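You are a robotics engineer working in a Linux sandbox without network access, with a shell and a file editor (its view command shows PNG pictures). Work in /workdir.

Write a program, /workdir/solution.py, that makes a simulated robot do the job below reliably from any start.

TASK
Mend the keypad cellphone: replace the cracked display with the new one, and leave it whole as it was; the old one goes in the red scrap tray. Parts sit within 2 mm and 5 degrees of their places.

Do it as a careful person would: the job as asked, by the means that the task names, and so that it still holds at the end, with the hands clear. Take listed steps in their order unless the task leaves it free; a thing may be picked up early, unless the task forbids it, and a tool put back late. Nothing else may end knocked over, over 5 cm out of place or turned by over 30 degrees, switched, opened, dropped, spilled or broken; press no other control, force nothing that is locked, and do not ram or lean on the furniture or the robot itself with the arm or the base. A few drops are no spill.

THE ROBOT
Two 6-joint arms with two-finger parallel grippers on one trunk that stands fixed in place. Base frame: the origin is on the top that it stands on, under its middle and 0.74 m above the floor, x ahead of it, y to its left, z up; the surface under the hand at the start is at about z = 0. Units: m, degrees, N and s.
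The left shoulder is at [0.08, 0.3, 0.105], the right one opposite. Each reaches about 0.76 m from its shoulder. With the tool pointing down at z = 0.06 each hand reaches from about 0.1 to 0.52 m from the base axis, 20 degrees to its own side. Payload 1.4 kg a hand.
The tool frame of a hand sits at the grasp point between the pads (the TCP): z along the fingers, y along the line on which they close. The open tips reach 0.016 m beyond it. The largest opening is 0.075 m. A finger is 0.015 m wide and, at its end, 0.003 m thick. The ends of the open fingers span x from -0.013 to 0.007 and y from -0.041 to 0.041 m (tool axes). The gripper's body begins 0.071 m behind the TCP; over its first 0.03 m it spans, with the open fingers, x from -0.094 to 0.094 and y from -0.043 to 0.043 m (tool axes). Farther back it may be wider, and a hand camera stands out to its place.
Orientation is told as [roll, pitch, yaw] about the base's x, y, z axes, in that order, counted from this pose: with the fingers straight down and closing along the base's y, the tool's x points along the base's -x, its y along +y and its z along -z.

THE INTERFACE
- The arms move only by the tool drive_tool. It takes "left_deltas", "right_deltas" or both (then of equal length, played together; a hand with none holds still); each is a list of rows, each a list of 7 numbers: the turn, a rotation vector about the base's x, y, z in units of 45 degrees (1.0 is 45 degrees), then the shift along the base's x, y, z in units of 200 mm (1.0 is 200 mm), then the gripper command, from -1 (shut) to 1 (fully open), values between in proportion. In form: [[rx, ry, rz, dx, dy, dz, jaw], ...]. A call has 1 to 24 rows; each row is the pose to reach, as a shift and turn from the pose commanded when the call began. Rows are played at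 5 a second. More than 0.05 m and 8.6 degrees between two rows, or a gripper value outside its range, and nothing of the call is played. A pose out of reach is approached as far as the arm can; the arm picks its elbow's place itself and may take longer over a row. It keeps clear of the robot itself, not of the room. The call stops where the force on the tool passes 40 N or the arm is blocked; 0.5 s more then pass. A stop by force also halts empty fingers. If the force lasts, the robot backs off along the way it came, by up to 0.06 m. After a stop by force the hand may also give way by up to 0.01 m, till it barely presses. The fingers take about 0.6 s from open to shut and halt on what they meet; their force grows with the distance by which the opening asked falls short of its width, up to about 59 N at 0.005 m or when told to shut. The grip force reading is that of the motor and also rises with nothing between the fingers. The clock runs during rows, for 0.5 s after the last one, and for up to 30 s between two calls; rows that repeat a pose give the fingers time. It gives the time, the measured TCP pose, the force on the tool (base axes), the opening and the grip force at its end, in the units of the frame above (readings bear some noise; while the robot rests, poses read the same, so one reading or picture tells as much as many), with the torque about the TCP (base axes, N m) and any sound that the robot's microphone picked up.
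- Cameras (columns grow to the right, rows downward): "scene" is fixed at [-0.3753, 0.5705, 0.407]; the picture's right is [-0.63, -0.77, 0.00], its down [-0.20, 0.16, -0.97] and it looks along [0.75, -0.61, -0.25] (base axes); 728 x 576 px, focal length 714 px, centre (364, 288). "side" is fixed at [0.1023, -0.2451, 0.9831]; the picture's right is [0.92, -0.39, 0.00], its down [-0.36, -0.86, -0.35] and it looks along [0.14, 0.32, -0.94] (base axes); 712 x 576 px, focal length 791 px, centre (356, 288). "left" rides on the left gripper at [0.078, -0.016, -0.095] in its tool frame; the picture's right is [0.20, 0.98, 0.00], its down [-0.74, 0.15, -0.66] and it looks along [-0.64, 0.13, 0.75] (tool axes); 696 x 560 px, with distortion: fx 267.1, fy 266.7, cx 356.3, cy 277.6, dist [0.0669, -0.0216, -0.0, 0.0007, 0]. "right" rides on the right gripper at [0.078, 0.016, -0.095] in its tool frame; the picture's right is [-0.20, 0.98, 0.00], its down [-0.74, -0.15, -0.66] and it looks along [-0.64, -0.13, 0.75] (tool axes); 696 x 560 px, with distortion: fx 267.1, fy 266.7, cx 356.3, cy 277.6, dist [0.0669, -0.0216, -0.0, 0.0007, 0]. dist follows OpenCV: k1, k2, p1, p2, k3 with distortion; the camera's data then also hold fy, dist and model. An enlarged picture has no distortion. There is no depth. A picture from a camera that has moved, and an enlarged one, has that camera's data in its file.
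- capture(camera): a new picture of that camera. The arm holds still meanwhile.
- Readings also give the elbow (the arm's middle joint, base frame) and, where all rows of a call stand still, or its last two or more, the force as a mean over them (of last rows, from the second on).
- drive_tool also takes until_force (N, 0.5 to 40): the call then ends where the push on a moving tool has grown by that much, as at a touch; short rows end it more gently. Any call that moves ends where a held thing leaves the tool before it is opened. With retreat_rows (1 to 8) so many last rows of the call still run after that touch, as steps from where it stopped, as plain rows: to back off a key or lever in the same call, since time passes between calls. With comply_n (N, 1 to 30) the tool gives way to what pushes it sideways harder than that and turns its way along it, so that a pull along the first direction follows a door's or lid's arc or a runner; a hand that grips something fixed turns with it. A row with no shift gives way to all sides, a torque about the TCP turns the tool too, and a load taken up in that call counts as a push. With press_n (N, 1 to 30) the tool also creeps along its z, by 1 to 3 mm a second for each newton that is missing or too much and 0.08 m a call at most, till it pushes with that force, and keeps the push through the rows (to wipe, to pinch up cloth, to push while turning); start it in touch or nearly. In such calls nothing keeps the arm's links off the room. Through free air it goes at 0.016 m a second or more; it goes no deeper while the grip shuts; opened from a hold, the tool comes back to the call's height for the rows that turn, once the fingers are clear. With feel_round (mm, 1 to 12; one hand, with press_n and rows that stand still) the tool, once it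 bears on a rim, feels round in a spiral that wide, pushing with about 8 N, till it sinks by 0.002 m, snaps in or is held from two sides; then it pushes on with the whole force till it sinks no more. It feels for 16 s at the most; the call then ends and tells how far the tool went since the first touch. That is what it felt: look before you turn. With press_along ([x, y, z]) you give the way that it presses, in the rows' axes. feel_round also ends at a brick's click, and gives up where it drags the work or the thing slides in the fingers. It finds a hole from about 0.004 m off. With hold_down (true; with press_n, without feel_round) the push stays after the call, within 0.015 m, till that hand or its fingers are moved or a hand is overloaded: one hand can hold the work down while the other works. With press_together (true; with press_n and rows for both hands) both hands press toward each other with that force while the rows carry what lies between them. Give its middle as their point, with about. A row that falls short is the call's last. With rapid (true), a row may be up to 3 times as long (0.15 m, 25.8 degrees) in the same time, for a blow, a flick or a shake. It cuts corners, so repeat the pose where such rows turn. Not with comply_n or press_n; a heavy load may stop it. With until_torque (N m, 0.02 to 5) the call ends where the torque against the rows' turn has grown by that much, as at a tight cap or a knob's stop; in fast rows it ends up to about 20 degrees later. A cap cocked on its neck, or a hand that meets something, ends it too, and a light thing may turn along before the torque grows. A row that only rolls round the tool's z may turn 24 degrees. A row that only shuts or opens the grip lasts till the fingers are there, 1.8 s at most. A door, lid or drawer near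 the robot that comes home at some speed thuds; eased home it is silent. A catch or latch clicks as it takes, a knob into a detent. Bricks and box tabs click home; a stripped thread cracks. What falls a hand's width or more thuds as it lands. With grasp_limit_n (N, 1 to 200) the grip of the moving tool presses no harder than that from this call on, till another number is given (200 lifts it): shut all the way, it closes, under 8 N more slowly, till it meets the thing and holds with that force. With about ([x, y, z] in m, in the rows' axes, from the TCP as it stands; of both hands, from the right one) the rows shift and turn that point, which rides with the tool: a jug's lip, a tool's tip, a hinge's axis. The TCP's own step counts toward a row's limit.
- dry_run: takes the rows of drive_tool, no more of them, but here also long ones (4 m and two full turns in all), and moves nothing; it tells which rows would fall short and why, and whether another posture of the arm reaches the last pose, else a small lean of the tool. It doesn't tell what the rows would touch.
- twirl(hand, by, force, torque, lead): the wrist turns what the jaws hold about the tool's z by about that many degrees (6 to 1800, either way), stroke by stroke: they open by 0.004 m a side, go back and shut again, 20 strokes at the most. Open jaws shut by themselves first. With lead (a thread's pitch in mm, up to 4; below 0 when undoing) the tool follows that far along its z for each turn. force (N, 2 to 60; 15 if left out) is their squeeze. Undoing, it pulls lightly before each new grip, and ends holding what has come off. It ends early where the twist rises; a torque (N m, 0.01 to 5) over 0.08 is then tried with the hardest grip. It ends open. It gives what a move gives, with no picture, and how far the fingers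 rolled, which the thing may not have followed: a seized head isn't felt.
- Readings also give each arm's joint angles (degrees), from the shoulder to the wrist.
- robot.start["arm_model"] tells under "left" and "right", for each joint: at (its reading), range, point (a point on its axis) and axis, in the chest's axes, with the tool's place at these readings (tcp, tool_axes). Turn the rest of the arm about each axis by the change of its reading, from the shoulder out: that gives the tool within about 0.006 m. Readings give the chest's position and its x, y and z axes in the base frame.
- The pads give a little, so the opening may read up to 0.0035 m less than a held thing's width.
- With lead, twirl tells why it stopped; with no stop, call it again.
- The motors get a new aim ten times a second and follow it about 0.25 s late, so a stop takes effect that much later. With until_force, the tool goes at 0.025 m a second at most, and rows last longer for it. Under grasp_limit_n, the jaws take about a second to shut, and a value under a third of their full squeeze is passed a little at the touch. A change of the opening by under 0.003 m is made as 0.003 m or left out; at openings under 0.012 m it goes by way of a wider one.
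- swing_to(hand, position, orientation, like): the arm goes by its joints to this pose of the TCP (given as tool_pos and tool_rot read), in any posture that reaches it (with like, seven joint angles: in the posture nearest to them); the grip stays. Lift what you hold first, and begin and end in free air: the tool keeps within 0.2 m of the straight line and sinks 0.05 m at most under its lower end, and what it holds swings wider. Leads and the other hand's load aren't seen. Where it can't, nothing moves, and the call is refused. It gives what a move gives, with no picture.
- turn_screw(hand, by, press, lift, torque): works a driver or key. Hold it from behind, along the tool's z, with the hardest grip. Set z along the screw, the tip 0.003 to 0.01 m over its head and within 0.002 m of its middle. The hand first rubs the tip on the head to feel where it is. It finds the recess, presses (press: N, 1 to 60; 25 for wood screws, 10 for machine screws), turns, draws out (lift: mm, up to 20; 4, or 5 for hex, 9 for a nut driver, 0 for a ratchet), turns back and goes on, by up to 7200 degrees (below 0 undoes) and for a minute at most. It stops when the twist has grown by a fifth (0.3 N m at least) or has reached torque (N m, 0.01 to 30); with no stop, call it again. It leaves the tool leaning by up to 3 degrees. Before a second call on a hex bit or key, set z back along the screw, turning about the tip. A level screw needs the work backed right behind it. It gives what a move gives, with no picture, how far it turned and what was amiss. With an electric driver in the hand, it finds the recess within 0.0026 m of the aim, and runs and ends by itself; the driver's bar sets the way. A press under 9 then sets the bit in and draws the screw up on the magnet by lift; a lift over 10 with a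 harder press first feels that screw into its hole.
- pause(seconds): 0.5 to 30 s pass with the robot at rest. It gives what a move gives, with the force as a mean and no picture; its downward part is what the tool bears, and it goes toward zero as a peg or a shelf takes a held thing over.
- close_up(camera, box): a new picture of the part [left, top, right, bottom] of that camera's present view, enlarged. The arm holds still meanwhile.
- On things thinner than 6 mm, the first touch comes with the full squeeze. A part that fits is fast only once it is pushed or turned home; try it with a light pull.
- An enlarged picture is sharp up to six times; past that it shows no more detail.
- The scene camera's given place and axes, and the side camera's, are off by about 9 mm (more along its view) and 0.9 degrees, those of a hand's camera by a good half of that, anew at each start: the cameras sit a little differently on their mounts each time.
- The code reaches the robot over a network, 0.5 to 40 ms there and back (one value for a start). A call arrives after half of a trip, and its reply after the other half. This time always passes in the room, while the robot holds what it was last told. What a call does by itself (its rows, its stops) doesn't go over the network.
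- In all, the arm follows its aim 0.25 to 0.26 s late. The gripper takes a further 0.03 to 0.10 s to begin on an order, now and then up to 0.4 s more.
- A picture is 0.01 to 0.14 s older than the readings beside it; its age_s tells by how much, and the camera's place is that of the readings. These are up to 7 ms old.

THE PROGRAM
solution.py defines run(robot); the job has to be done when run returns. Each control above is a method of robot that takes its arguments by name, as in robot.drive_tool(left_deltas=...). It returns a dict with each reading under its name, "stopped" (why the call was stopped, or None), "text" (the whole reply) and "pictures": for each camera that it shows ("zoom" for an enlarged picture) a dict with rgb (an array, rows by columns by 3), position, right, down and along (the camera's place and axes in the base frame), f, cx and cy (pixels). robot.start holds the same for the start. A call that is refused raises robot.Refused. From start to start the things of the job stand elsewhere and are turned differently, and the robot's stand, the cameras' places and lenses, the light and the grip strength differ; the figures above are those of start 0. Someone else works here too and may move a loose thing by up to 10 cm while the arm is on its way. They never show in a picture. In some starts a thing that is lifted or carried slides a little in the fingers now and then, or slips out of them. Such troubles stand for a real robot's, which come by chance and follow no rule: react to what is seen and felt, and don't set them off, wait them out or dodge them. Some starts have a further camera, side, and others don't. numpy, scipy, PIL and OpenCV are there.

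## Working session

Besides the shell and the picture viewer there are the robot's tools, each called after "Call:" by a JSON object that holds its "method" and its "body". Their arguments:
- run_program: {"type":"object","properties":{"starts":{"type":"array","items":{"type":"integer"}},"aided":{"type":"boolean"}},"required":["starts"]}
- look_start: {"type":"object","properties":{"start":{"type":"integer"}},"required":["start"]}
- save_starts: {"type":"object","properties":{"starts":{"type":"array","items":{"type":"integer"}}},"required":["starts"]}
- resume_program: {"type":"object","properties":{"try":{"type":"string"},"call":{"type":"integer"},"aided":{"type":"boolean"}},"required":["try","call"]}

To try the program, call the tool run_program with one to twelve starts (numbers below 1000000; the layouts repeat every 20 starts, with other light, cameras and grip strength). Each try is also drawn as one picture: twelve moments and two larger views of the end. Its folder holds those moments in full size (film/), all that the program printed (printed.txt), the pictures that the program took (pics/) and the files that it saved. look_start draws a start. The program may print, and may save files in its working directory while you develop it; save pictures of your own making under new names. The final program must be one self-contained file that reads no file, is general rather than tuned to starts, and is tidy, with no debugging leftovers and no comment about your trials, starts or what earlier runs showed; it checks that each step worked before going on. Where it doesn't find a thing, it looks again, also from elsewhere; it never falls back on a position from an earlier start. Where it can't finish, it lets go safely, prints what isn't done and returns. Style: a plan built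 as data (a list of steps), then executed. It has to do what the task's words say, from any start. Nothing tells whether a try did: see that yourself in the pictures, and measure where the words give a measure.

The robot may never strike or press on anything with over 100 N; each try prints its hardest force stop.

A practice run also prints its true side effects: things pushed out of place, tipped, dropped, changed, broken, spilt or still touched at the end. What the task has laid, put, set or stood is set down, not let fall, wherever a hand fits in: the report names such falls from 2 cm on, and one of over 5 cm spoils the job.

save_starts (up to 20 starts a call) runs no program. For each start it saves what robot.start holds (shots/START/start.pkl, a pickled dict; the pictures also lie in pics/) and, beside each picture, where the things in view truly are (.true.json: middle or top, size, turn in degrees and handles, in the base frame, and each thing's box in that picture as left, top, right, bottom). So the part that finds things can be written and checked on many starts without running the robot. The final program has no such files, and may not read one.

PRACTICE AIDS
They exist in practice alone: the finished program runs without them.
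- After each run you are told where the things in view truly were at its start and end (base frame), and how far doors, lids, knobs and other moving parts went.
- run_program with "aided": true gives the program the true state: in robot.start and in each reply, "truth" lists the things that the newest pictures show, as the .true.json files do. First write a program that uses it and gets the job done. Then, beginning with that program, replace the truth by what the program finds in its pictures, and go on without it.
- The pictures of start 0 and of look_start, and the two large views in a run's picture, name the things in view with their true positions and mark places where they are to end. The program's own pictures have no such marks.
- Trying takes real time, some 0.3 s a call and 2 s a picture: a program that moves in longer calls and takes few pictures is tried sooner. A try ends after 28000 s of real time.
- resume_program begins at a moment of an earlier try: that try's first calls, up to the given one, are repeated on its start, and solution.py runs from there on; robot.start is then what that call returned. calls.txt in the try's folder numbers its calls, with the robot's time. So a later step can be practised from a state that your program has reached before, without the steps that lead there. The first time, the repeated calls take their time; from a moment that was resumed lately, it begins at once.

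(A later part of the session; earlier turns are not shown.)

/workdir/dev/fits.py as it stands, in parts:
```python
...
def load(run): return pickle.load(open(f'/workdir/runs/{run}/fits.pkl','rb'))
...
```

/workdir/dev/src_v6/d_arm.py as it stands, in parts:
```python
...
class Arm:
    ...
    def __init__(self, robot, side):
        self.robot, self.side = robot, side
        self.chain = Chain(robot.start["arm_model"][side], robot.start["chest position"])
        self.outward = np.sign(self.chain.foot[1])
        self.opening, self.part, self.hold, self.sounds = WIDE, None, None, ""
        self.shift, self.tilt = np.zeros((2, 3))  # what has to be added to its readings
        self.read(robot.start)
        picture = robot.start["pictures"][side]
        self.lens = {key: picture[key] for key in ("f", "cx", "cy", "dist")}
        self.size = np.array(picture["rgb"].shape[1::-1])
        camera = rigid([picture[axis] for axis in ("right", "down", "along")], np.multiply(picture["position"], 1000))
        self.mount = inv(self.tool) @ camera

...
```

View /workdir/v/inc037.png

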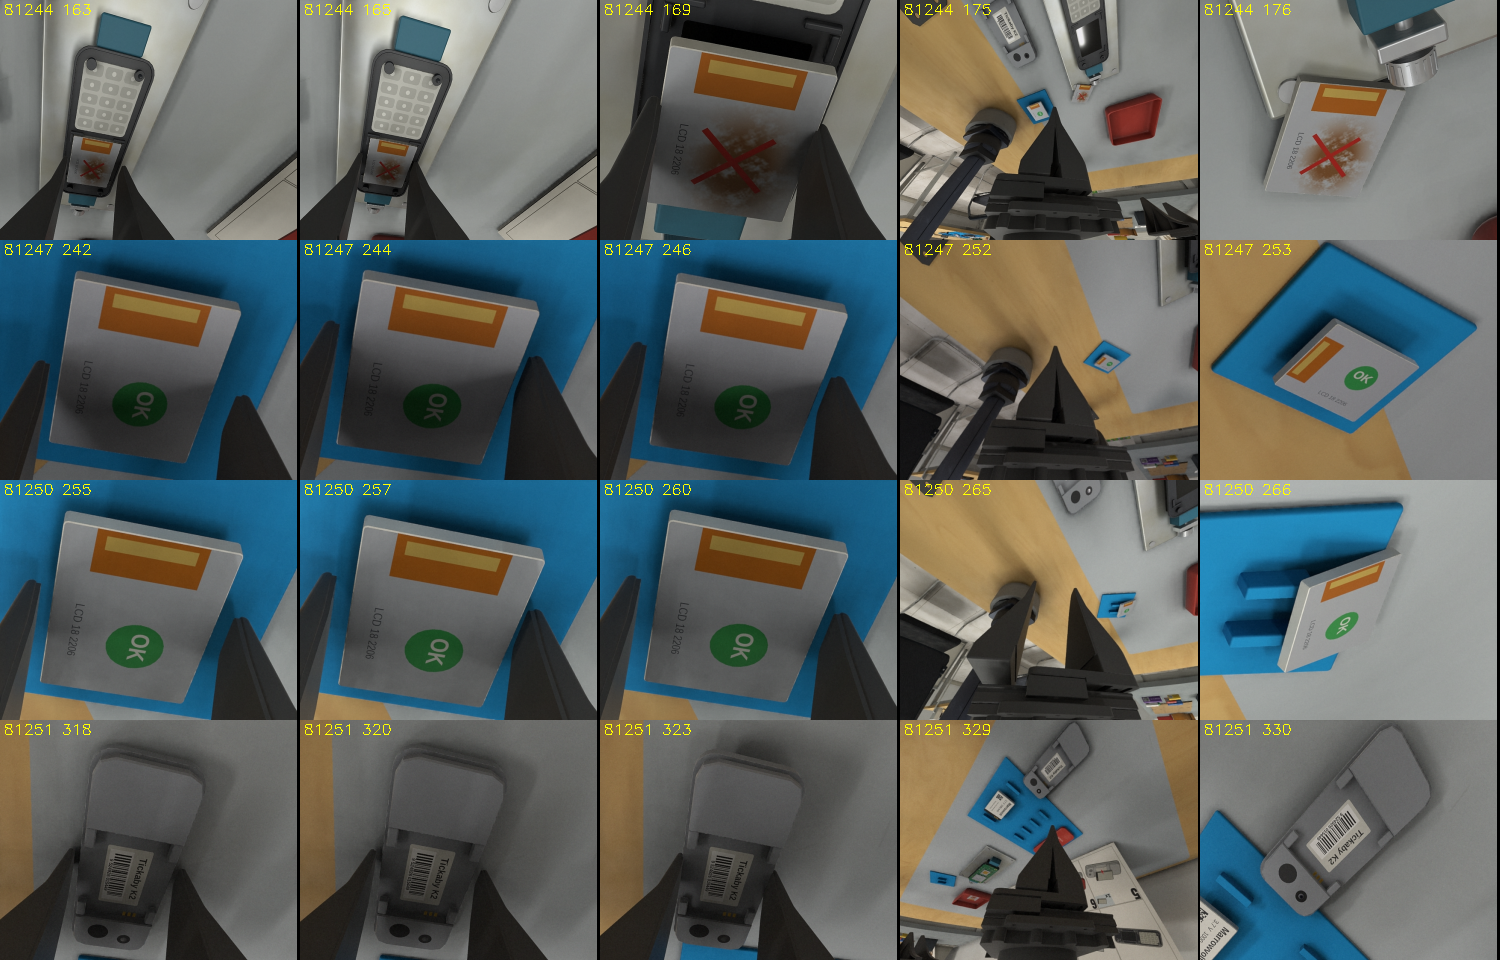

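```bash
cd /workdir && sed -n '214,262p' runs/037_start81250/calls.txt | tr '\n' ';'; echo; ls runs/037_start81250/pics | grep png | sort -n | awk -F_ '$1>=248 && $1<=300' | tr '\n' ' '; python3 - <<'E'
import glob,json,cv2,numpy as np
num=lambda s:int(s.split('/')[-1].split('_')[0])
P=[p for p in sorted(glob.glob('runs/037_start81250/pics/*.png'),key=num) if 250<=num(p)<=300]
for p in P:
    j=json.load(open(p[:-3]+'json')); print(p.split('/')[-1],np.round(np.array(j['position'])*1000,1))
def tile(p,label):
    im=cv2.imread(p); s=min(300/im.shape[1],240/im.shape[0]); im=cv2.resize(im,None,fx=s,fy=s,interpolation=cv2.INTER_AREA)
    o=np.zeros((240,300,3),np.uint8); o[:im.shape[0],:im.shape[1]]=im[:240,:300]; cv2.putText(o,label,(3,14),0,0.5,(0,255,255),1); return o
T=[tile(p,p.split('/')[-1][:3]) for p in P][:20]; T+=[T[0]*0]*(-len(T)%5)
cv2.imwrite('v/i81250.png',np.vstack([np.hstack(T[k:k+5]) for k in range(0,len(T),5)]))
E
cat src/d_arm.py
```

```text
214 342.7 s close_up;215 345.3 s drive_tool;216 345.3 s close_up;217 348.0 s drive_tool;218 348.0 s close_up;219 350.6 s drive_tool;220 350.7 s close_up;221 353.3 s drive_tool;222 353.3 s close_up;223 355.9 s drive_tool;224 356.0 s close_up;225 359.4 s drive_tool;226 360.9 s drive_tool;227 362.5 s drive_tool;228 365.5 s drive_tool;229 365.5 s capture;230 367.3 s close_up;231 372.7 s drive_tool;232 376.3 s drive_tool;233 376.3 s close_up;234 378.3 s drive_tool;235 379.8 s drive_tool;236 379.9 s close_up;237 382.8 s drive_tool;238 382.9 s close_up;239 385.5 s drive_tool;240 385.5 s close_up;241 388.1 s drive_tool;242 388.2 s close_up;243 390.2 s drive_tool;244 392.2 s drive_tool;245 392.2 s close_up;246 394.2 s drive_tool;247 397.5 s drive_tool;248 399.0 s drive_tool;249 403.3 s drive_tool;250 404.3 s drive_tool;251 405.3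 s drive_tool;252 406.6 s drive_tool;253 408.6 s drive_tool;254 408.6 s close_up;255 410.7 s drive_tool;256 416.0 s drive_tool;257 421.2 s drive_tool;258 421.2 s close_up;259 423.2 s drive_tool;260 424.8 s drive_tool;261 424.8 s close_up;262 427.8 s drive_tool;
249_zoom.png 251_zoom.png 253_zoom.png 255_zoom.png 257_zoom.png 260_zoom.png 265_left.png 266_zoom.png 270_zoom.png 273_zoom.png 275_zoom.png 277_zoom.png 279_zoom.png 282_zoom.png 292_zoom.png 297_zoom.png 300_zoom.png 251_zoom.png [205.2 -61.4 123.5]
253_zoom.png [205.4 -59.2 119.3]
255_zoom.png [205.4 -60.4 123.2]
257_zoom.png [205.  -59.8 119.6]
260_zoom.png [204.9 -59.8 122.6]
265_left.png [174.3 107.1 222.9]
266_zoom.png [174.2 107.1 222.9]
270_zoom.png [ 181.  -223.5  173.3]
273_zoom.png [ 185.3 -229.3  125.5]
275_zoom.png [ 188.3 -229.4  116. ]
277_zoom.png [ 185.4 -229.   115.5]
279_zoom.png [ 181.9 -228.5  109.8]
282_zoom.png [ 183.  -228.7  122.8]
292_zoom.png [177.8 -67.1 125.8]
297_zoom.png [182.1  77.4 178.4]
300_zoom.png [183.7  74.9 130.3]
# ------------------------------------------------------------------------------------------- arms

TIPS = 16  # from the grasp point to the ends of the fingers
WIDE = 75
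STIFFNESS = 5  # newtons to the millimetre by which the aim lies below what the hand touches
UP = np.array([0, 0, 1, 0, 0, 0])
# Rows of (height, roll) by which the tool comes down on a pose.  They free each joint and stop it
# from the same side every time, so that its friction always leaves about the same lag.
SWING = ((6, 0.75), (10, 1.5), (10, 1.5), (8, 0.75), (6, 0), (4, 0), (2.5, 0), (1, 0), (0, 0), (0, 0))
PLAY = np.array([0.9, 0.9, 1.5, 0.3, 0.3, 0.3])  # misses under this are partly chance


class Chain:
    """Kinematics of one arm, from the robot's own description of it."""

    def __init__(self, model, chest):
        live = [i for i, axis in enumerate(model["axis"]) if any(axis)]
        self.zero, axes, points, self.range = (np.array(model[key])[live] for key in ("at", "axis", "point", "range"))
        self.axes = axes / norm(axes, axis=1)[:, None]
        self.points = (points + chest) * 1000
        self.tool = rigid(model["tool_axes"], np.add(model["tcp"], chest) * 1000)

    @property
    def foot(self):
        return self.points[0, :2]

    def forward(self, joints):
        """The tool's frame and its change per degree of each joint."""
        frame, axes, points = np.eye(4), [], []
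        for axis, point, angle in zip(self.axes, self.points, joints - self.zero):
            axes.append(frame[:3, :3] @ axis)
            points.append(apply(frame, point))
            link = np.eye(4)
            link[:3, :3] = cv2.Rodrigues(axis * np.radians(angle))[0]
            link[:3, 3] = point - link[:3, :3] @ point
            frame = frame @ link
        frame = frame @ self.tool
        sweep = np.radians(np.cross(axes, frame[:3, 3] - points))
        return frame, np.c_[sweep, axes].T

    def polar(self, frame):
        """Bearing, radius and height of a frame about the arm's foot, and its roll, pitch and yaw there."""
        x, y = frame[:2, 3] - self.foot
        bearing = np.degrees(np.arctan2(y, x))
        yaw, pitch, roll = Rotation.from_matrix((pose(yaw=-bearing) @ frame)[:3, :3]).as_euler("zyx", degrees=True)
        return np.array([bearing, np.hypot(x, y), frame[2, 3], roll, pitch, yaw])

    def frame(self, bearing, radius, z, roll=0, pitch=0, yaw=0):
        return pose(*self.foot, yaw=bearing) @ pose(radius, 0, z, roll=roll) @ pose(pitch=pitch) @ pose(yaw=yaw)

    def tilted(self, frame, turn):
        """A frame turned in its place by a rotation vector whose axes swing with the arm."""
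        axis = apply(pose(yaw=self.polar(frame)[0]), turn)
        return twist(np.r_[frame[:3, 3], axis]) @ pose(*-frame[:3, 3]) @ frame

    def reaches(self, goal, margin):
        """Whether the tool can take a pose in which it points about downward."""
        bearing, *_, yaw = self.polar(goal @ DOWN)
        joints = np.array([bearing, 15, 100, 65, 90, yaw])
        joints[[0, 5]] *= np.sign(self.axes[[0, 5], 2])
        for _ in range(25):
            frame, slope = self.forward(joints)
            step = np.linalg.solve(slope, offset(goal, frame))
            joints = joints + step / max(1, abs(step).max() / 20)
            if abs(step).max() < 0.01:
                return all((joints > self.range[:, 0] + margin) & (joints < self.range[:, 1] - margin))
        return False

    def leaned(self, goal):
        """The goal, with the tool leaning outward by as much as it takes to reach it."""
        place = self.polar(goal @ DOWN)
        for lean in range(35):
            leaning = self.frame(*place - (0, 0, 0, 0, lean, 0)) @ DOWN
            if self.reaches(leaning, margin=1):
                return leaning
        raise Trouble("a place is out of the arm's reach")


class Arm:
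    """An arm with its gripper and its camera, and the part that it holds."""

    def __init__(self, robot, side):
        self.robot, self.side = robot, side
        self.chain = Chain(robot.start["arm_model"][side], robot.start["chest position"])
        self.outward = np.sign(self.chain.foot[1])
        self.opening, self.part, self.hold, self.sounds = WIDE, None, None, ""
        self.shift, self.tilt = np.zeros((2, 3))  # what has to be added to its readings
        self.read(robot.start)
        picture = robot.start["pictures"][side]
        self.lens = {key: picture[key] for key in ("f", "cx", "cy", "dist")}
        self.size = np.array(picture["rgb"].shape[1::-1])
        camera = rigid([picture[axis] for axis in ("right", "down", "along")], np.multiply(picture["position"], 1000))
        self.mount = inv(self.tool) @ camera

    def read(self, reply):
        self.reading = pose(*np.multiply(reply[self.side + "_tool_pos"], 1000), *reply[self.side + "_tool_rot"]) @ DOWN
        self.gap = reply[self.side + "_finger_gap"] * 1000
        self.load = reply[self.side + "_contact_force"][2]
        self.sounds += "".join(line for line in reply["text"].splitlines() if "heard" in line)

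    def corrected(self, reading):
        return pose(*self.shift) @ self.chain.tilted(reading, self.tilt)

    def as_read(self, frame):
        return self.chain.tilted(pose(*-self.shift) @ frame, -self.tilt)

    @property
    def tool(self):
        return self.corrected(self.reading)

    def level(self, frame):
        """Correct the readings by the frame of a thing that stands on the bench, and return it corrected."""
        seen = inv(self.tool) @ frame
        if abs(inv(seen)[2, 3] - self.reading[2, 3]) > 15:  # the readings are never that far off: it was seen amiss
            return on_bench(frame)
        turn = np.degrees(np.cross(frame[:3, 2], (0, 0, 1)))
        self.tilt = self.tilt + apply(pose(yaw=-self.polar(self.tool)[0]), turn)
        self.shift = self.shift - (0, 0, (self.tool @ seen)[2, 3])
        return self.tool @ seen

    def polar(self, frame):
        """The bearing and the radius of a frame about the arm's foot."""
        return self.chain.polar(self.as_read(frame))[:2]

    def reaches(self, goal, margin=4):
        return self.chain.reaches(self.as_read(goal), margin)

    def radial(self):
        """The level direction from the arm's foot to the tool."""
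        return pose(yaw=self.polar(self.tool)[0])[:3, 0]

    def overhang(self):
        """How far the fingers reach below the underside of the part that they hold."""
        return -apply(inv(self.hold), [(x, y, TIPS) for x, y in slab(12, self.gap + 4)])[:, 2].min()

    def drive(self, motions, **options):
        """Play shifts and turns, each counted from the present aim; tell why the call was stopped, if it was."""
        rows = [[*(motion[3:] / 45), *(motion[:3] / 200), 2 * self.opening / WIDE - 1] for motion in motions]
        reply = self.robot.drive_tool(**{self.side + "_deltas": np.array(rows).tolist()}, **options)
        self.read(reply)
        if self.part and self.gap < self.part.width - 6:
            part, self.part = self.part, None
            part.frame = on_bench(self.tool @ self.hold)
            raise Lost(part, "slipped from the fingers")
        return reply["stopped"]

    def glide(self, motions):
        """Play motions that should meet nothing."""
        stopped = self.drive(motions)
        if stopped:
            raise Trouble(f"the {self.side} arm was {stopped}")

    def move(self, goal):
        """Go through free air, swinging about the foot."""
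        start, end = (self.chain.polar(frame @ DOWN) for frame in (self.reading, self.chain.leaned(self.as_read(goal))))
        sweep = np.radians(abs(end[0] - start[0])) * max(start[1], end[1])
        turn = norm([*(end - start)[3:5], (end - start)[[0, 5]].sum()])
        count = int(max(np.hypot(sweep, norm((end - start)[1:3])) / 22, turn / 5, 2)) + 1
        shares = np.r_[np.linspace(0, 1, count + 1), 1, 1]
        path = [self.chain.frame(*start + (end - start) * share ** 2 * (3 - 2 * share)) @ DOWN for share in shares]
        for first in range(0, len(path) - 1, 24):
            self.glide([offset(frame, path[first]) for frame in path[first + 1:first + 25]])

    def approach(self, goal):
        """Come down on a pose nearby, as exactly as the arm can; tell whether something bears the hand first."""
        miss = offset(self.chain.leaned(self.as_read(goal)), self.reading)
        if norm(miss[:3]) > 25 or norm(miss[3:]) > 6:
            raise Trouble(f"the {self.side} hand is far from its goal")
        miss *= 1 - 0.5 / (1 + (miss / PLAY) ** 2)
        self.glide([miss + np.r_[0, 0, height, roll * self.radial()] for height, roll in SWING])
        borne = self.load > 7
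        if borne:
            self.glide([UP * self.load / STIFFNESS] * 2)
        return borne

    def lift(self, height):
        """Raise the hand straight up; friction would swing it outward as it starts."""
        goal, inward = pose(z=height) @ self.tool, -1.5 * self.radial()
        self.drive([UP * height * share + np.r_[inward * min(5 * share, 1), 0, 0, 0]
                    for share in (0.06, 0.12, 0.25, 0.4, 0.6, 0.85, 1)])
        if self.tool[2, 3] < goal[2, 3] - 6:  # it was stopped, or had been pressing down
            self.move(goal)

    def touch(self, depth, force=5):
        """Sink until something bears the hand; tell whether it does."""
        start, step = self.tool, -UP * min(depth, 25) / 20
        for _ in range(8):
            before = self.tool
            stopped = self.drive([step * row for row in range(1, 21)], until_force=force)
            if stopped and before[2, 3] - self.tool[2, 3] < 1.5:
                return True
            if not stopped and start[2, 3] - self.tool[2, 3] > depth - 3:
                break
        return False

    @property
    def cruising_height(self):
        """High enough to clear what is on the bench; a part is carried no higher than that."""
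        return 66 if self.part else 80

    def rise(self):
        if self.tool[2, 3] < self.cruising_height - 3:
            self.move(pose(z=self.cruising_height - self.tool[2, 3]) @ self.tool)

    def travel(self, goal):
        """Go to a pose, or to above it if it is low."""
        self.rise()
        self.move(pose(z=max(self.cruising_height - goal[2, 3], 0)) @ goal)

    def overlook(self, bearing, radius=270):
        """Go to where the camera looks down on the bench and across it."""
        self.travel(self.corrected(self.chain.frame(bearing, radius, 130, yaw=-60 * self.outward) @ DOWN))

    def park(self):
        if self.outward * self.polar(self.tool)[0] < 0 or self.tool[2, 3] < 110:
            self.overlook(10 * self.outward)

    def jaws(self, opening, sink=0, **options):
        self.opening = opening
        self.drive([-UP * sink] * 3, **options)

    def look(self, points=None):
        """A picture of the hand's camera: enlarged to these points, or else whole."""
        if points is None:
            picture = self.robot.capture(camera=self.side)["pictures"][self.side]
        else:
            local = apply(inv(self.tool @ self.mount), points)
            rays = local[:, :2] / np.maximum(local[:, 2:], 10)
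            rays *= 1 + self.lens["dist"][0] * np.minimum((rays ** 2).sum(1, keepdims=True), 1)
            pixels = rays * self.lens["f"] + (self.lens["cx"], self.lens["cy"])
            low = np.clip(pixels.min(0), 0, self.size - 60)
            corners = [int(edge) for edge in (*low, *np.clip(pixels.max(0), low + 60, self.size))]
            picture = self.robot.close_up(camera=self.side, box=corners)["pictures"]["zoom"]
        return View(picture, self.tool @ self.mount, gripper(round(self.gap, 1)).placed(self.tool))

    def calibrate(self):
        """Find how the camera sits on the hand, from a picture of the open fingers."""
        for bearing, radius in ((0, 270), (-15, 230), (15, 200)):
            self.move(self.chain.frame(bearing * self.outward, radius, 130) @ DOWN)
            view = self.look(apply(self.tool, cuboid((40, 110, 50), 4) - (5, 0, 32)))
            view.blinds, fingers = Shape(), gripper(round(self.gap, 1))
            fits = (view.track(fingers, self.tool @ pose(*shift), (6, 6, 6, 0.4, 0.4, 0.4), within=9)
                    for shift in itertools.product((0, 9, -9, 18, -18), (0, 7, -7), (0, 9, -9, 18, -18)))
            fit = max(fits, key=lambda fit: fit.merit)
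            if fit.share > 0.8:
                self.mount = inv(fit.frame) @ view.camera
                return
        raise Trouble(f"the {self.side} camera does not show the fingers clearly")
```

View /workdir/v/i81250.png

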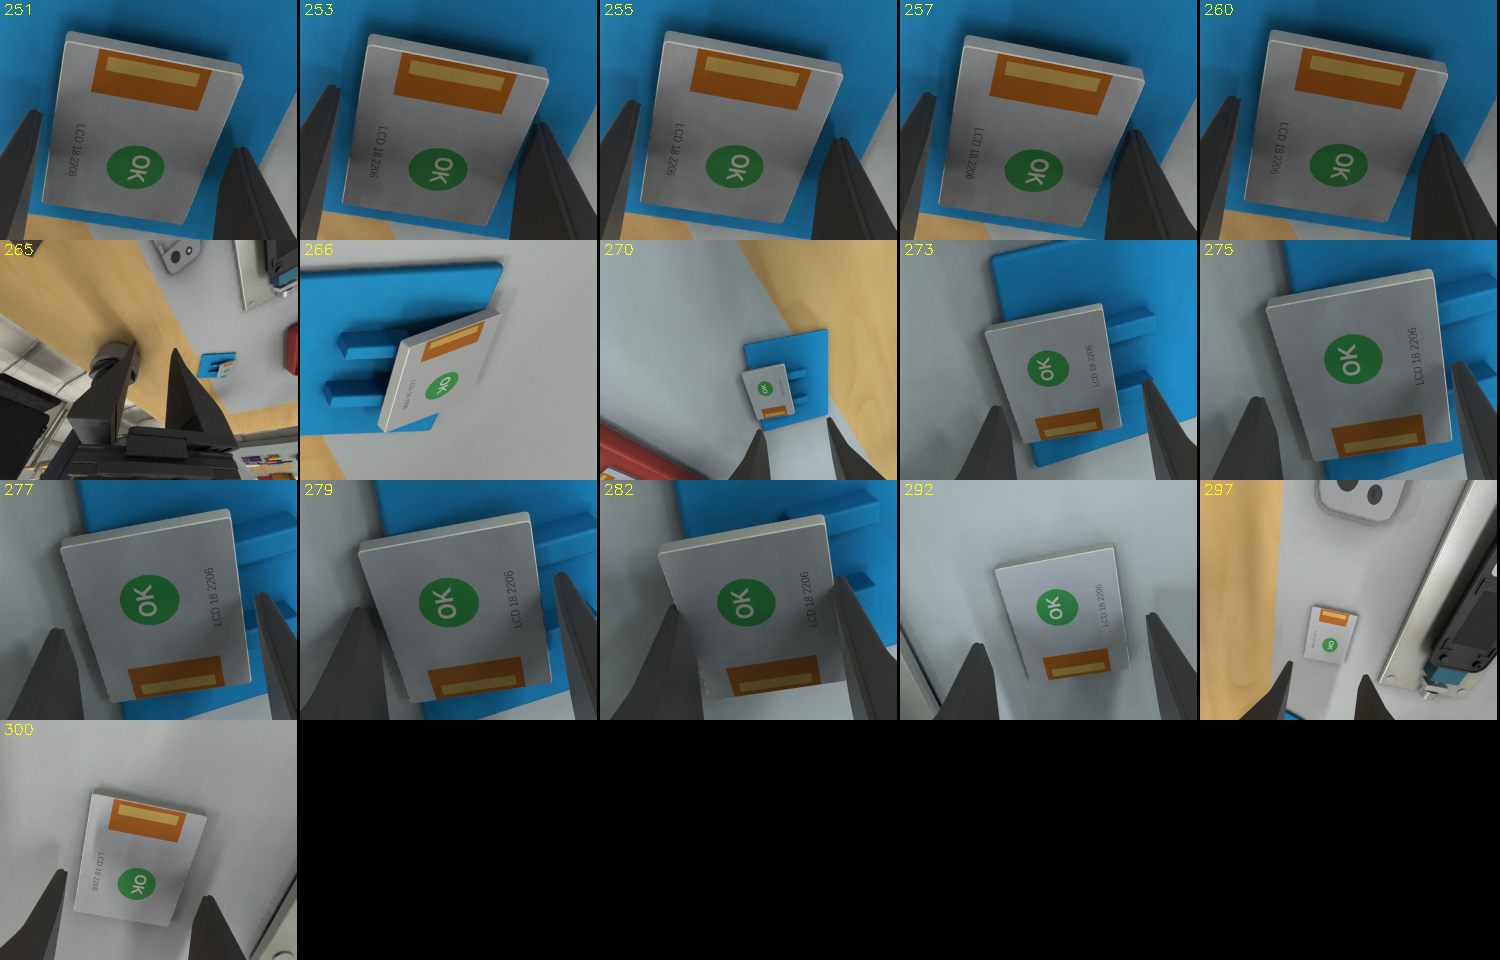

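```bash
cd /workdir && cat src/e_things.py && cat dev/mk.sh && cat dev/rep.py | head -40 && ls src dev && sed -n 1,200p src/z*.py 2>/dev/null | head -120
```

```text
# ----------------------------------------------------------------------------------------- things

@dataclass(eq=False)
class Thing:
    """Something on the bench; its frame is in the middle of its underside, as last seen."""
    name: str
    shape: Shape
    size: tuple
    frame: np.ndarray = None
    turn: float = 180  # how far it can be turned either way before it looks the same again
    sure: float = 0.72  # the share of its edges by which it is known from afar

    def note(self, frame):
        turned = self.frame is not None and abs(wrap(heading(frame) - heading(self.frame))) > self.turn
        self.frame = frame @ HALF_TURN if turned else frame


@dataclass(eq=False)
class Part(Thing):
    """A part of the phone; the board is too thin at its edges, and is held by a metal can on it."""
    seat: np.ndarray = None  # its frame in the phone
    width: float = 0  # between the faces that it is held by
    holds: tuple = None  # how far along it the fingers may go, and how turned; the first is the usual hold
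    shallow: bool = False  # they are so low that the fingers must touch down beside them
    tips: tuple = None  # how low and how high above its underside the fingers may end
    room: tuple = (7, 12)  # how much wider than that the fingers open to take it, and to leave it
    squeeze: float = 200
    guides: float = 5.3  # how far above its seat it meets what guides it
    hollow: float = 0  # how far it sinks over the ribs
    clicks: bool = False

    def grip(self, turn=0, lean=0, hold=0):
        """The tool's frame in the part's; it is high, because the hand sinks a little as it shuts."""
        along, across = self.holds[hold]
        return pose(along, 0, self.tips[1] - 0.9, pitch=lean, yaw=across + turn) @ pose(z=TIPS) @ DOWN

    def grips(self, hold=0):
        """Every grip at a hold, the upright ones first; the others gain some reach."""
        return [self.grip(turn, lean, hold) for lean in (0, 4, -4, 8, -8, 12, -12) for turn in (0, 180)]

    def span(self, grip):
        """How much of it lies between the fingers."""
        return self.size[0] if abs(grip[0, 1]) > 0.7 else self.width


def phone_parts():
    """The parts in the phone, from the shell upward, and the new display."""
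    either_way, lengthwise = ((0, 0), (0, 90)), ((0, 0), (28, 0), (-28, 0))
    screen = dict(size=(44, 35, 3.9), seat=pose(18, 0, 23), width=35, holds=either_way, tips=(-1.4, 2.3),
                  squeeze=20, guides=2.3)
    return [
        Part("cracked display", display(new=False), room=(6, 10), **screen),
        Part("board", board(), (107.7, 42.7, 2.7), seat=pose(z=27), width=18, holds=((-17, 0),), shallow=True,
             tips=(-np.inf, 2.1), squeeze=20, guides=3.7),
        Part("chassis", chassis(), (112, 47, 12.6), seat=pose(z=24.1), width=47, holds=lengthwise, tips=(0.3, 4),
             guides=3.7, clicks=True),
        Part("battery", battery(), (53, 34, 5.3), seat=pose(2.5, 0, 31.2), width=34, holds=either_way, tips=(-1, 3)),
        Part("back cover", cover(), (113, 48, 7.2), seat=pose(z=31.2), width=48, holds=lengthwise, tips=(0.3, 3.8),
             hollow=6, clicks=True),
    ], Part("new display", display(new=True), room=(6, 3.3), **screen)


def clearance(frame, size, other, other_size):
    """The gap between the ground plans of two boxes, along the axis that parts them most."""
    gaps = []
    for first, first_size, second, second_size in ((frame, size, other, other_size), (other, other_size, frame, size)):
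        corners = apply(inv(first) @ second, cuboid(second_size))[:, :2]
        gaps += [*np.maximum(corners.min(0), -corners.max(0)) - np.divide(first_size[:2], 2)]
    return max(gaps)


#!/bin/bash
cd /workdir; cat src/[a-y]_*.py dev/debug.py "$@" > solution.py; python3 -m py_compile solution.py && wc -l solution.py
def rep(f,a,b):
    f='/workdir/'+f; s=open(f).read(); assert s.count(a)==1,(f,s.count(a),a); open(f,'w').write(s.replace(a,b))
def cut(f,a,b,new):
    f='/workdir/'+f; s=open(f).read(); i=s.index(a); j=s.index(b,i) if b else len(s); open(f,'w').write(s[:i]+new+s[j:])
dev:
arm.py
base0.py
bundle.py
debug.py
digest.py
env.py
ev.py
final_v6.py
fits.py
flip.py
fz.py
geo.py
groups.py
id.py
kin.py
lin.py
marks.py
mk.sh
models.py
mont.py
new.py
places.py
plot.py
pshapes.py
redo.py
rep.py
resid.py
seat.py
servo.py
slides.py
slope.py
src_v1
src_v2
src_v3
src_v4
src_v5
src_v6
surv.py
t1.py
t10.py
t2.py
t3.py
t4.py
t5.py
t6.py
t7.py
t8.py
t9.py
tol.py
verify.py
x_exp.py
x_id.py
x_resume.py

src:
a_geometry.py
b_shapes.py
c_vision.py
d_arm.py
e_things.py
f_job.py
```

```bash
cd /workdir && cat dev/fits.py | head -50; cat > solution.py <<'E'
import numpy as np
def run(robot):
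    def show(tag, r):
        t=[x for x in r.get("truth",[]) if "new display" in x["name"]]
        print(tag, r["left_tool_pos"], r["left_tool_rot"], r["left_finger_gap"], r["left_finger_force"], t and {k:t[0][k] for k in t[0] if k!="name"})
    show("start", robot.start)
    show("pic", robot.close_up(camera="left", box=[230,180,490,400]))
    for gap in (38, 35, 32, 29, 26):
        r=robot.drive_tool(left_deltas=[[0,0,0,0,0,0,2*gap/75-1]]*2, grasp_limit_n=20)
        show(gap, robot.close_up(camera="left", box=[230,180,490,400]))
E
```

```text
#!/usr/bin/env python3
# usage: fits.py RUN cols width pic[:name]...   draws the recorded fits
exec(open('/workdir/dev/new.py').read())
def load(run): return pickle.load(open(f'/workdir/runs/{run}/fits.pkl','rb'))
def view_of(run,f):
    im=cv2.imread(f"/workdir/runs/{run}/q{f['pic']:04d}.jpg")[:,:,::-1]; b=Shape(); b.solids=f['blinds']
    return View({**f['lens'],'rgb':im},f['camera'],b)
def shape_of(f): s=Shape(); vars(s).update(f['shape']); return s
if __name__=='__main__':
    ims=[]; run=None
    for a in sys.argv[3:]:
        if '_start' in a: run=a; F=load(run); continue
        pic,_,name=a.partition(':'); fs=[f for f in F if f['pic']==int(pic) and name in f['name']]
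        ims.append(draw(view_of(run,fs[0]),[(shape_of(f),f['frame'],view_of(run,f)) for f in fs],crop=bool(name)))
    import os; os.path.exists('/workdir/v/a.png') and os.remove('/workdir/v/a.png')
    mont('/workdir/v/a.png',int(sys.argv[1]),int(sys.argv[2]),ims)
```

Call:
{"method": "resume_program", "body": {"try": "037_start81250", "call": 224, "aided": true}}

```text
start 81250: the program crashed; ended at 356 s after 1 calls; force stops 0; side effects: none; picture: runs/038_start81250/film.png
truly, at the start (base frame, m): new display middle [0.184, -0.141, 0.014], turned -119.0 degrees; grey chassis middle [0.305, 0.06, 0.031], turned -90.0 degrees; red back cover middle [0.305, 0.06, 0.035], turned -90.0 degrees; scrap top [0.365, -0.17, 0.004], turned -90.0 degrees; ribbed parts rest middle [0.3, 0.285, 0.006], turned -90.0 degrees; red scrap tray middle [0.365, -0.17, 0.013], turned -90.0 degrees; leaflet middle [0.558, 0.136, 0.133], turned -91.0 degrees; spare part rest middle [0.184, -0.141, 0.006], turned -119.0 degrees
truly, at the end (base frame, m): new display middle [0.185, -0.141, 0.014], turned -118.0 degrees; long green board middle [0.3, 0.287, 0.013], turned -90.0 degrees; white battery middle [0.26, 0.406, 0.003], turned -90.0 degrees; grey chassis middle [0.202, 0.132, 0.006], turned -90.0 degrees; red back cover middle [0.376, 0.284, 0.01], turned -90.0 degrees; cracked display middle [0.366, -0.172, 0.006], turned 90.0 degrees; scrap top [0.365, -0.17, 0.004], turned -90.0 degrees; spare part rest middle [0.184, -0.141, 0.006], turned -119.0 degrees; red scrap tray middle [0.365, -0.17, 0.013], turned -90.0 degrees; ribbed parts rest middle [0.3, 0.285, 0.006], turned -90.0 degrees
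start [0.1805, -0.1443, 0.0356] [1.0, -5.5, -117.2] 0.0415 0.1 {'centre': [0.185, -0.141, 0.014], 'size': [0.044, 0.035, 0.004], 'yaw': -118.0, 'tilt': 0, 'foot_top_z': [0.012, 0.016]}
Traceback (most recent call last):
  File "solution.py", line 7, in run
    show("pic", robot.close_up(camera="left", box=[230,180,490,400]))
    ~~~~^^^^^^^^^^^^^^^^^^^^^^^^^^^^^^^^^^^^^^^^^^^^^^^^^^^^^^^^^^^^^
  File "solution.py", line 5, in show
    print(tag, r["left_tool_pos"], r["left_tool_rot"], r["left_finger_gap"], r["left_finger_force"], t and {k:t[0][k] for k in t[0] if k!="name"})
               ~^^^^^^^^^^^^^^^^^
KeyError: 'left_tool_pos'
```

```bash
cd /workdir && cat > solution.py <<'E'
import numpy as np
def run(robot):
    def show(tag, r):
        t=[x for x in r.get("truth",[]) if "new display" in x["name"]]
        print(tag, [r.get("left_"+k) for k in ("tool_pos","tool_rot","finger_gap","finger_force")], t and [t[0][k] for k in ("centre","yaw","tilt")])
    robot.close_up(camera="left", box=[230,160,490,380])
    for gap in (38, 35, 32, 29, 26):
        show(gap, robot.drive_tool(left_deltas=[[0,0,0,0,0,0,2*gap/75-1]]*2, grasp_limit_n=20))
        show(gap, robot.close_up(camera="left", box=[230,160,490,380]))
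E
```

```text
(no output)
```

Call:
{"method": "resume_program", "body": {"try": "037_start81250", "call": 224, "aided": true}}

```text
start 81250: the program ran to its end; ended at 361 s after 11 calls; force stops 0; side effects: kp display is still touched; picture: runs/039_start81250/film.png
truly, at the start (base frame, m): new display middle [0.184, -0.141, 0.014], turned -119.0 degrees; grey chassis middle [0.305, 0.06, 0.031], turned -90.0 degrees; red back cover middle [0.305, 0.06, 0.035], turned -90.0 degrees; scrap top [0.365, -0.17, 0.004], turned -90.0 degrees; ribbed parts rest middle [0.3, 0.285, 0.006], turned -90.0 degrees; red scrap tray middle [0.365, -0.17, 0.013], turned -90.0 degrees; leaflet middle [0.558, 0.136, 0.133], turned -91.0 degrees; spare part rest middle [0.184, -0.141, 0.006], turned -119.0 degrees
truly, at the end (base frame, m): new display middle [0.184, -0.141, 0.014], turned -119.0 degrees; long green board middle [0.3, 0.287, 0.013], turned -90.0 degrees; white battery middle [0.26, 0.406, 0.003], turned -90.0 degrees; grey chassis middle [0.202, 0.132, 0.006], turned -90.0 degrees; red back cover middle [0.376, 0.284, 0.01], turned -90.0 degrees; cracked display middle [0.366, -0.172, 0.006], turned 90.0 degrees; scrap top [0.365, -0.17, 0.004], turned -90.0 degrees; spare part rest middle [0.185, -0.141, 0.006], turned -119.0 degrees; red scrap tray middle [0.365, -0.17, 0.013], turned -90.0 degrees; ribbed parts rest middle [0.3, 0.285, 0.006], turned -90.0 degrees
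38 [[0.1809, -0.1473, 0.0375], [1.2, -6.1, -117.4], 0.0384, 0.1] [[0.185, -0.141, 0.014], -119.0, 0]
38 [None, None, None, None] [[0.185, -0.141, 0.014], -118.0, 0]
35 [[0.18, -0.1473, 0.0377], [1.2, -6.1, -117.5], 0.0353, 0.1] [[0.185, -0.141, 0.014], -119.0, 2]
35 [None, None, None, None] [[0.185, -0.141, 0.014], -119.0, 2]
32 [[0.1805, -0.1452, 0.0358], [0.9, -5.9, -117.3], 0.0325, 0.1] [[0.182, -0.14, 0.019], -119.0, 29]
32 [None, None, None, None] [[0.182, -0.14, 0.019], -119.0, 29]
29 [[0.181, -0.1477, 0.038], [1.2, -6.3, -117.3], 0.0295, 0.1] [[0.184, -0.141, 0.014], -119.0, 0]
29 [None, None, None, None] [[0.184, -0.141, 0.014], -119.0, 0]
26 [[0.1806, -0.1471, 0.0378], [1.2, -6.2, -117.4], 0.0264, 0.1] [[0.184, -0.141, 0.014], -119.0, 0]
26 [None, None, None, None] [[0.184, -0.141, 0.014], -119.0, 0]
```

```bash
cd /workdir && cat > solution.py <<'E'
import numpy as np
def run(robot):
    def show(tag, r):
        print(tag, r["t"], [r.get("left_"+k) for k in ("tool_pos","tool_rot","contact_force")], r.get("left_joint angles") or [v for k,v in r.items() if "left" in k and "joint" in k], r["stopped"])
    for k in range(4): show("pause", robot.pause(seconds=0.5))
    for k in range(5):
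        r=robot.drive_tool(left_deltas=[[0,0,0,0,0,0,2*41.5/75-1]]*(1+k%3))
        show("still", r)
    print(r["text"])
    for k in range(4): show("pause", robot.pause(seconds=0.5))
    print(robot.dry_run(left_deltas=[[0,0,0,0,0,0,0.1],[0,0,0,0,0,-0.01,0.1],[0,0,0,0,-0.05,0,0.1]])["text"])
E
ls runs/039_start81250/pics
```

```text
262_zoom.json
262_zoom.png
263_zoom.json
263_zoom.png
265_zoom.json
265_zoom.png
267_zoom.json
267_zoom.png
269_zoom.json
269_zoom.png
271_zoom.json
271_zoom.png
273_zoom.json
273_zoom.png
```

Call:
{"method": "resume_program", "body": {"try": "037_start81250", "call": 224}}

```text
start 81250: the program ran to its end; ended at 369 s after 14 calls; force stops 0; side effects: none; picture: runs/040_start81250/film.png
truly, at the start (base frame, m): new display middle [0.184, -0.141, 0.014], turned -119.0 degrees; grey chassis middle [0.305, 0.06, 0.031], turned -90.0 degrees; red back cover middle [0.305, 0.06, 0.035], turned -90.0 degrees; scrap top [0.365, -0.17, 0.004], turned -90.0 degrees; ribbed parts rest middle [0.3, 0.285, 0.006], turned -90.0 degrees; red scrap tray middle [0.365, -0.17, 0.013], turned -90.0 degrees; leaflet middle [0.558, 0.136, 0.133], turned -91.0 degrees; spare part rest middle [0.184, -0.141, 0.006], turned -119.0 degrees
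truly, at the end (base frame, m): new display middle [0.185, -0.141, 0.014], turned -118.0 degrees; long green board middle [0.3, 0.287, 0.013], turned -90.0 degrees; white battery middle [0.26, 0.406, 0.003], turned -90.0 degrees; grey chassis middle [0.202, 0.132, 0.006], turned -90.0 degrees; red back cover middle [0.376, 0.284, 0.01], turned -90.0 degrees; cracked display middle [0.366, -0.172, 0.006], turned 90.0 degrees; scrap top [0.365, -0.17, 0.004], turned -90.0 degrees; spare part rest middle [0.184, -0.141, 0.006], turned -119.0 degrees; red scrap tray middle [0.365, -0.17, 0.013], turned -90.0 degrees; ribbed parts rest middle [0.3, 0.285, 0.006], turned -90.0 degrees
0 [[0.1806, -0.1446, 0.0356], [1.1, -5.5, -117.2], [0.8, -7.3, 0.4]] [77.3, 49.6, 0.0, 53.5, 72.0, 87.3, -39.7] None
pause 358.1 [[0.1806, -0.1446, 0.0356], [1.1, -5.5, -117.2], [1.3, -5.7, -0.4]] [77.3, 49.6, 0.0, 53.6, 72.0, 87.3, -39.7] None
pause 359.1 [[0.1806, -0.1445, 0.0357], [1.1, -5.5, -117.2], [0.6, -7.5, 0.9]] [77.3, 49.5, 0.0, 53.6, 72.0, 87.3, -39.7] None
pause 360.1 [[0.1806, -0.1445, 0.0357], [1.1, -5.5, -117.2], [0.8, -5.5, 0.4]] [77.3, 49.5, 0.0, 53.6, 71.9, 87.3, -39.7] None
still 360.9 [[0.1807, -0.1445, 0.0358], [1.1, -5.5, -117.2], [0.6, -6.5, 0.6]] [77.3, 49.5, 0.0, 53.6, 71.9, 87.3, -39.7] None
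still 361.8 [[0.1807, -0.1445, 0.0358], [1.1, -5.5, -117.2], [1.6, -6.0, 0.2]] [77.3, 49.5, 0.0, 53.6, 71.9, 87.3, -39.7] None
still 363.0 [[0.1807, -0.1445, 0.0359], [1.1, -5.5, -117.2], [1.7, -5.0, 0.6]] [77.3, 49.5, 0.0, 53.6, 71.9, 87.3, -39.7] None
still 363.7 [[0.1807, -0.1445, 0.0359], [1.1, -5.5, -117.2], [1.0, -5.4, 0.4]] [77.3, 49.5, 0.0, 53.6, 71.9, 87.3, -39.7] None
still 364.7 [[0.1807, -0.1445, 0.036], [1.1, -5.6, -117.2], [1.9, -4.9, 0.6]] [77.3, 49.5, 0.0, 53.6, 71.9, 87.3, -39.7] None
t: 364.7
left_tool_pos: [0.1807, -0.1445, 0.036]
left_tool_rot: [1.1, -5.6, -117.2]
left_contact_force: [1.9, -4.9, 0.6]
left_mean force: [1.06, -4.83, 0.33]
left_torque: [0.03, -0.03, 0.03]
left_finger_gap: 0.0415
left_finger_force: 0.2
left_joint angles: [77.3, 49.5, 0.0, 53.6, 71.9, 87.3, -39.7]
left_elbow: [0.1079, 0.085, 0.277]
right_tool_pos: [0.3255, -0.3476, 0.1324]
right_tool_rot: [0.0, -0.2, 49.5]
right_contact_force: [0.4, -0.3, -0.6]
right_mean force: [0.13, 0.26, -0.08]
right_torque: [-0.02, -0.05, -0.02]
right_finger_gap: 0.0471
right_finger_force: 0.1
right_joint angles: [-2.8, 4.7, 0.0, 98.0, 77.2, 89.9, -52.3]
right_elbow: [0.102, -0.3021, 0.368]
left joints allow a turn about the tool's z of: [70.0, -160.0]
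chest position: [-0.0, -0.0001, 0.1049]
chest axes: [[1.0, 0.0, 0.0], [0.0, 1.0, 0.0], [0.0, 0.0, 1.0]]
pause 365.7 [[0.1807, -0.1445, 0.036], [1.1, -5.6, -117.2], [0.5, -4.9, 0.1]] [77.3, 49.5, 0.0, 53.6, 71.9, 87.3, -39.7] None
pause 366.7 [[0.1806, -0.1444, 0.036], [1.1, -5.6, -117.2], [0.7, -5.5, 0.6]] [77.3, 49.5, 0.0, 53.6, 71.9, 87.3, -39.7] None
pause 367.8 [[0.1806, -0.1444, 0.036], [1.1, -5.6, -117.2], [0.6, -4.5, -0.1]] [77.3, 49.5, 0.0, 53.6, 71.9, 87.3, -39.7] None
pause 368.8 [[0.1806, -0.1444, 0.0361], [1.1, -5.6, -117.2], [0.7, -4.3, 0.6]] [77.3, 49.5, 0.0, 53.6, 71.9, 87.3, -39.7] None
every row is in reach
```

```bash
cd /workdir && cat > solution.py <<'E'
import numpy as np
def run(robot):
    def show(tag, r):
        print(tag, r["t"], [r.get("left_"+k) for k in ("tool_pos","tool_rot","contact_force","finger_gap")], [v for k,v in r.items() if "left" in k and "angles" in k][0], r["stopped"])
    J=lambda gap,n=2,**o: show((gap,o), robot.drive_tool(left_deltas=[[0,0,0,0,0,0,2*gap/75-1]]*n,**o))
    J(41.5, grasp_limit_n=20)
    J(45); J(41.5); J(45); J(41.5); J(55); J(41.5); J(38); J(41.5); J(38,grasp_limit_n=20); J(41.5)
E
```

```text
(no output)
```

Call:
{"method": "resume_program", "body": {"try": "037_start81250", "call": 224}}

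```text
start 81250: the program ran to its end; ended at 368 s after 11 calls; force stops 0; side effects: none; picture: runs/041_start81250/film.png
truly, at the start (base frame, m): new display middle [0.184, -0.141, 0.014], turned -119.0 degrees; grey chassis middle [0.305, 0.06, 0.031], turned -90.0 degrees; red back cover middle [0.305, 0.06, 0.035], turned -90.0 degrees; scrap top [0.365, -0.17, 0.004], turned -90.0 degrees; ribbed parts rest middle [0.3, 0.285, 0.006], turned -90.0 degrees; red scrap tray middle [0.365, -0.17, 0.013], turned -90.0 degrees; leaflet middle [0.558, 0.136, 0.133], turned -91.0 degrees; spare part rest middle [0.184, -0.141, 0.006], turned -119.0 degrees
truly, at the end (base frame, m): new display middle [0.185, -0.141, 0.014], turned -118.0 degrees; long green board middle [0.3, 0.287, 0.013], turned -90.0 degrees; white battery middle [0.26, 0.406, 0.003], turned -90.0 degrees; grey chassis middle [0.202, 0.132, 0.006], turned -90.0 degrees; red back cover middle [0.376, 0.284, 0.01], turned -90.0 degrees; cracked display middle [0.366, -0.172, 0.006], turned 90.0 degrees; scrap top [0.365, -0.17, 0.004], turned -90.0 degrees; spare part rest middle [0.184, -0.141, 0.006], turned -119.0 degrees; red scrap tray middle [0.365, -0.17, 0.013], turned -90.0 degrees; ribbed parts rest middle [0.3, 0.285, 0.006], turned -90.0 degrees
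(41.5, {'grasp_limit_n': 20}) 356.9 [[0.1806, -0.1446, 0.0356], [1.1, -5.5, -117.2], [0.8, -7.4, 0.4], 0.0415] [77.3, 49.6, 0.0, 53.5, 72.0, 87.3, -39.7] None
(45, {}) 357.9 [[0.1809, -0.1469, 0.0374], [1.2, -6.1, -117.4], [-1.9, 3.2, -1.3], 0.0453] [77.3, 49.7, 0.0, 52.9, 72.0, 87.0, -39.9] None
(41.5, {}) 358.8 [[0.18, -0.1474, 0.0377], [1.2, -6.1, -117.5], [0.6, -3.3, 0.7], 0.0415] [77.4, 49.6, 0.0, 52.9, 72.0, 87.0, -39.8] None
(45, {}) 359.8 [[0.1808, -0.1453, 0.0359], [0.9, -5.8, -117.3], [1.5, -5.8, 0.2], 0.0453] [77.2, 49.6, 0.0, 53.4, 71.9, 87.0, -39.9] None
(41.5, {}) 360.7 [[0.1813, -0.148, 0.0382], [1.3, -6.3, -117.3], [-1.1, 5.3, -1.2], 0.0415] [77.2, 49.7, 0.0, 52.7, 72.0, 86.9, -39.9] None
(55, {}) 362.3 [[0.1815, -0.1481, 0.0384], [1.4, -6.3, -117.3], [-0.5, 0.5, -0.2], 0.0555] [77.2, 49.7, 0.0, 52.7, 71.9, 87.0, -39.9] None
(41.5, {}) 364.3 [[0.1815, -0.1481, 0.0384], [1.4, -6.3, -117.3], [-0.5, -0.6, -0.3], 0.0406] [77.2, 49.7, 0.0, 52.7, 71.9, 87.0, -39.9] None
(38, {}) 365.3 [[0.1815, -0.1481, 0.0384], [1.4, -6.3, -117.3], [0.0, 0.3, -1.0], 0.0375] [77.2, 49.7, 0.0, 52.7, 71.9, 87.0, -39.9] None
(41.5, {}) 366.2 [[0.1815, -0.1481, 0.0384], [1.4, -6.3, -117.3], [-0.2, -0.5, 0.5], 0.0415] [77.2, 49.7, 0.0, 52.7, 71.9, 87.0, -39.9] None
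(38, {'grasp_limit_n': 20}) 367.2 [[0.1815, -0.1481, 0.0383], [1.4, -6.3, -117.3], [-1.1, 0.7, -0.1], 0.0384] [77.2, 49.7, 0.0, 52.7, 71.9, 87.0, -39.9] None
(41.5, {}) 368.1 [[0.1815, -0.1481, 0.0383], [1.4, -6.3, -117.3], [-0.3, 0.0, -0.3], 0.0415] [77.2, 49.7, 0.0, 52.7, 71.9, 87.0, -39.9] None
```

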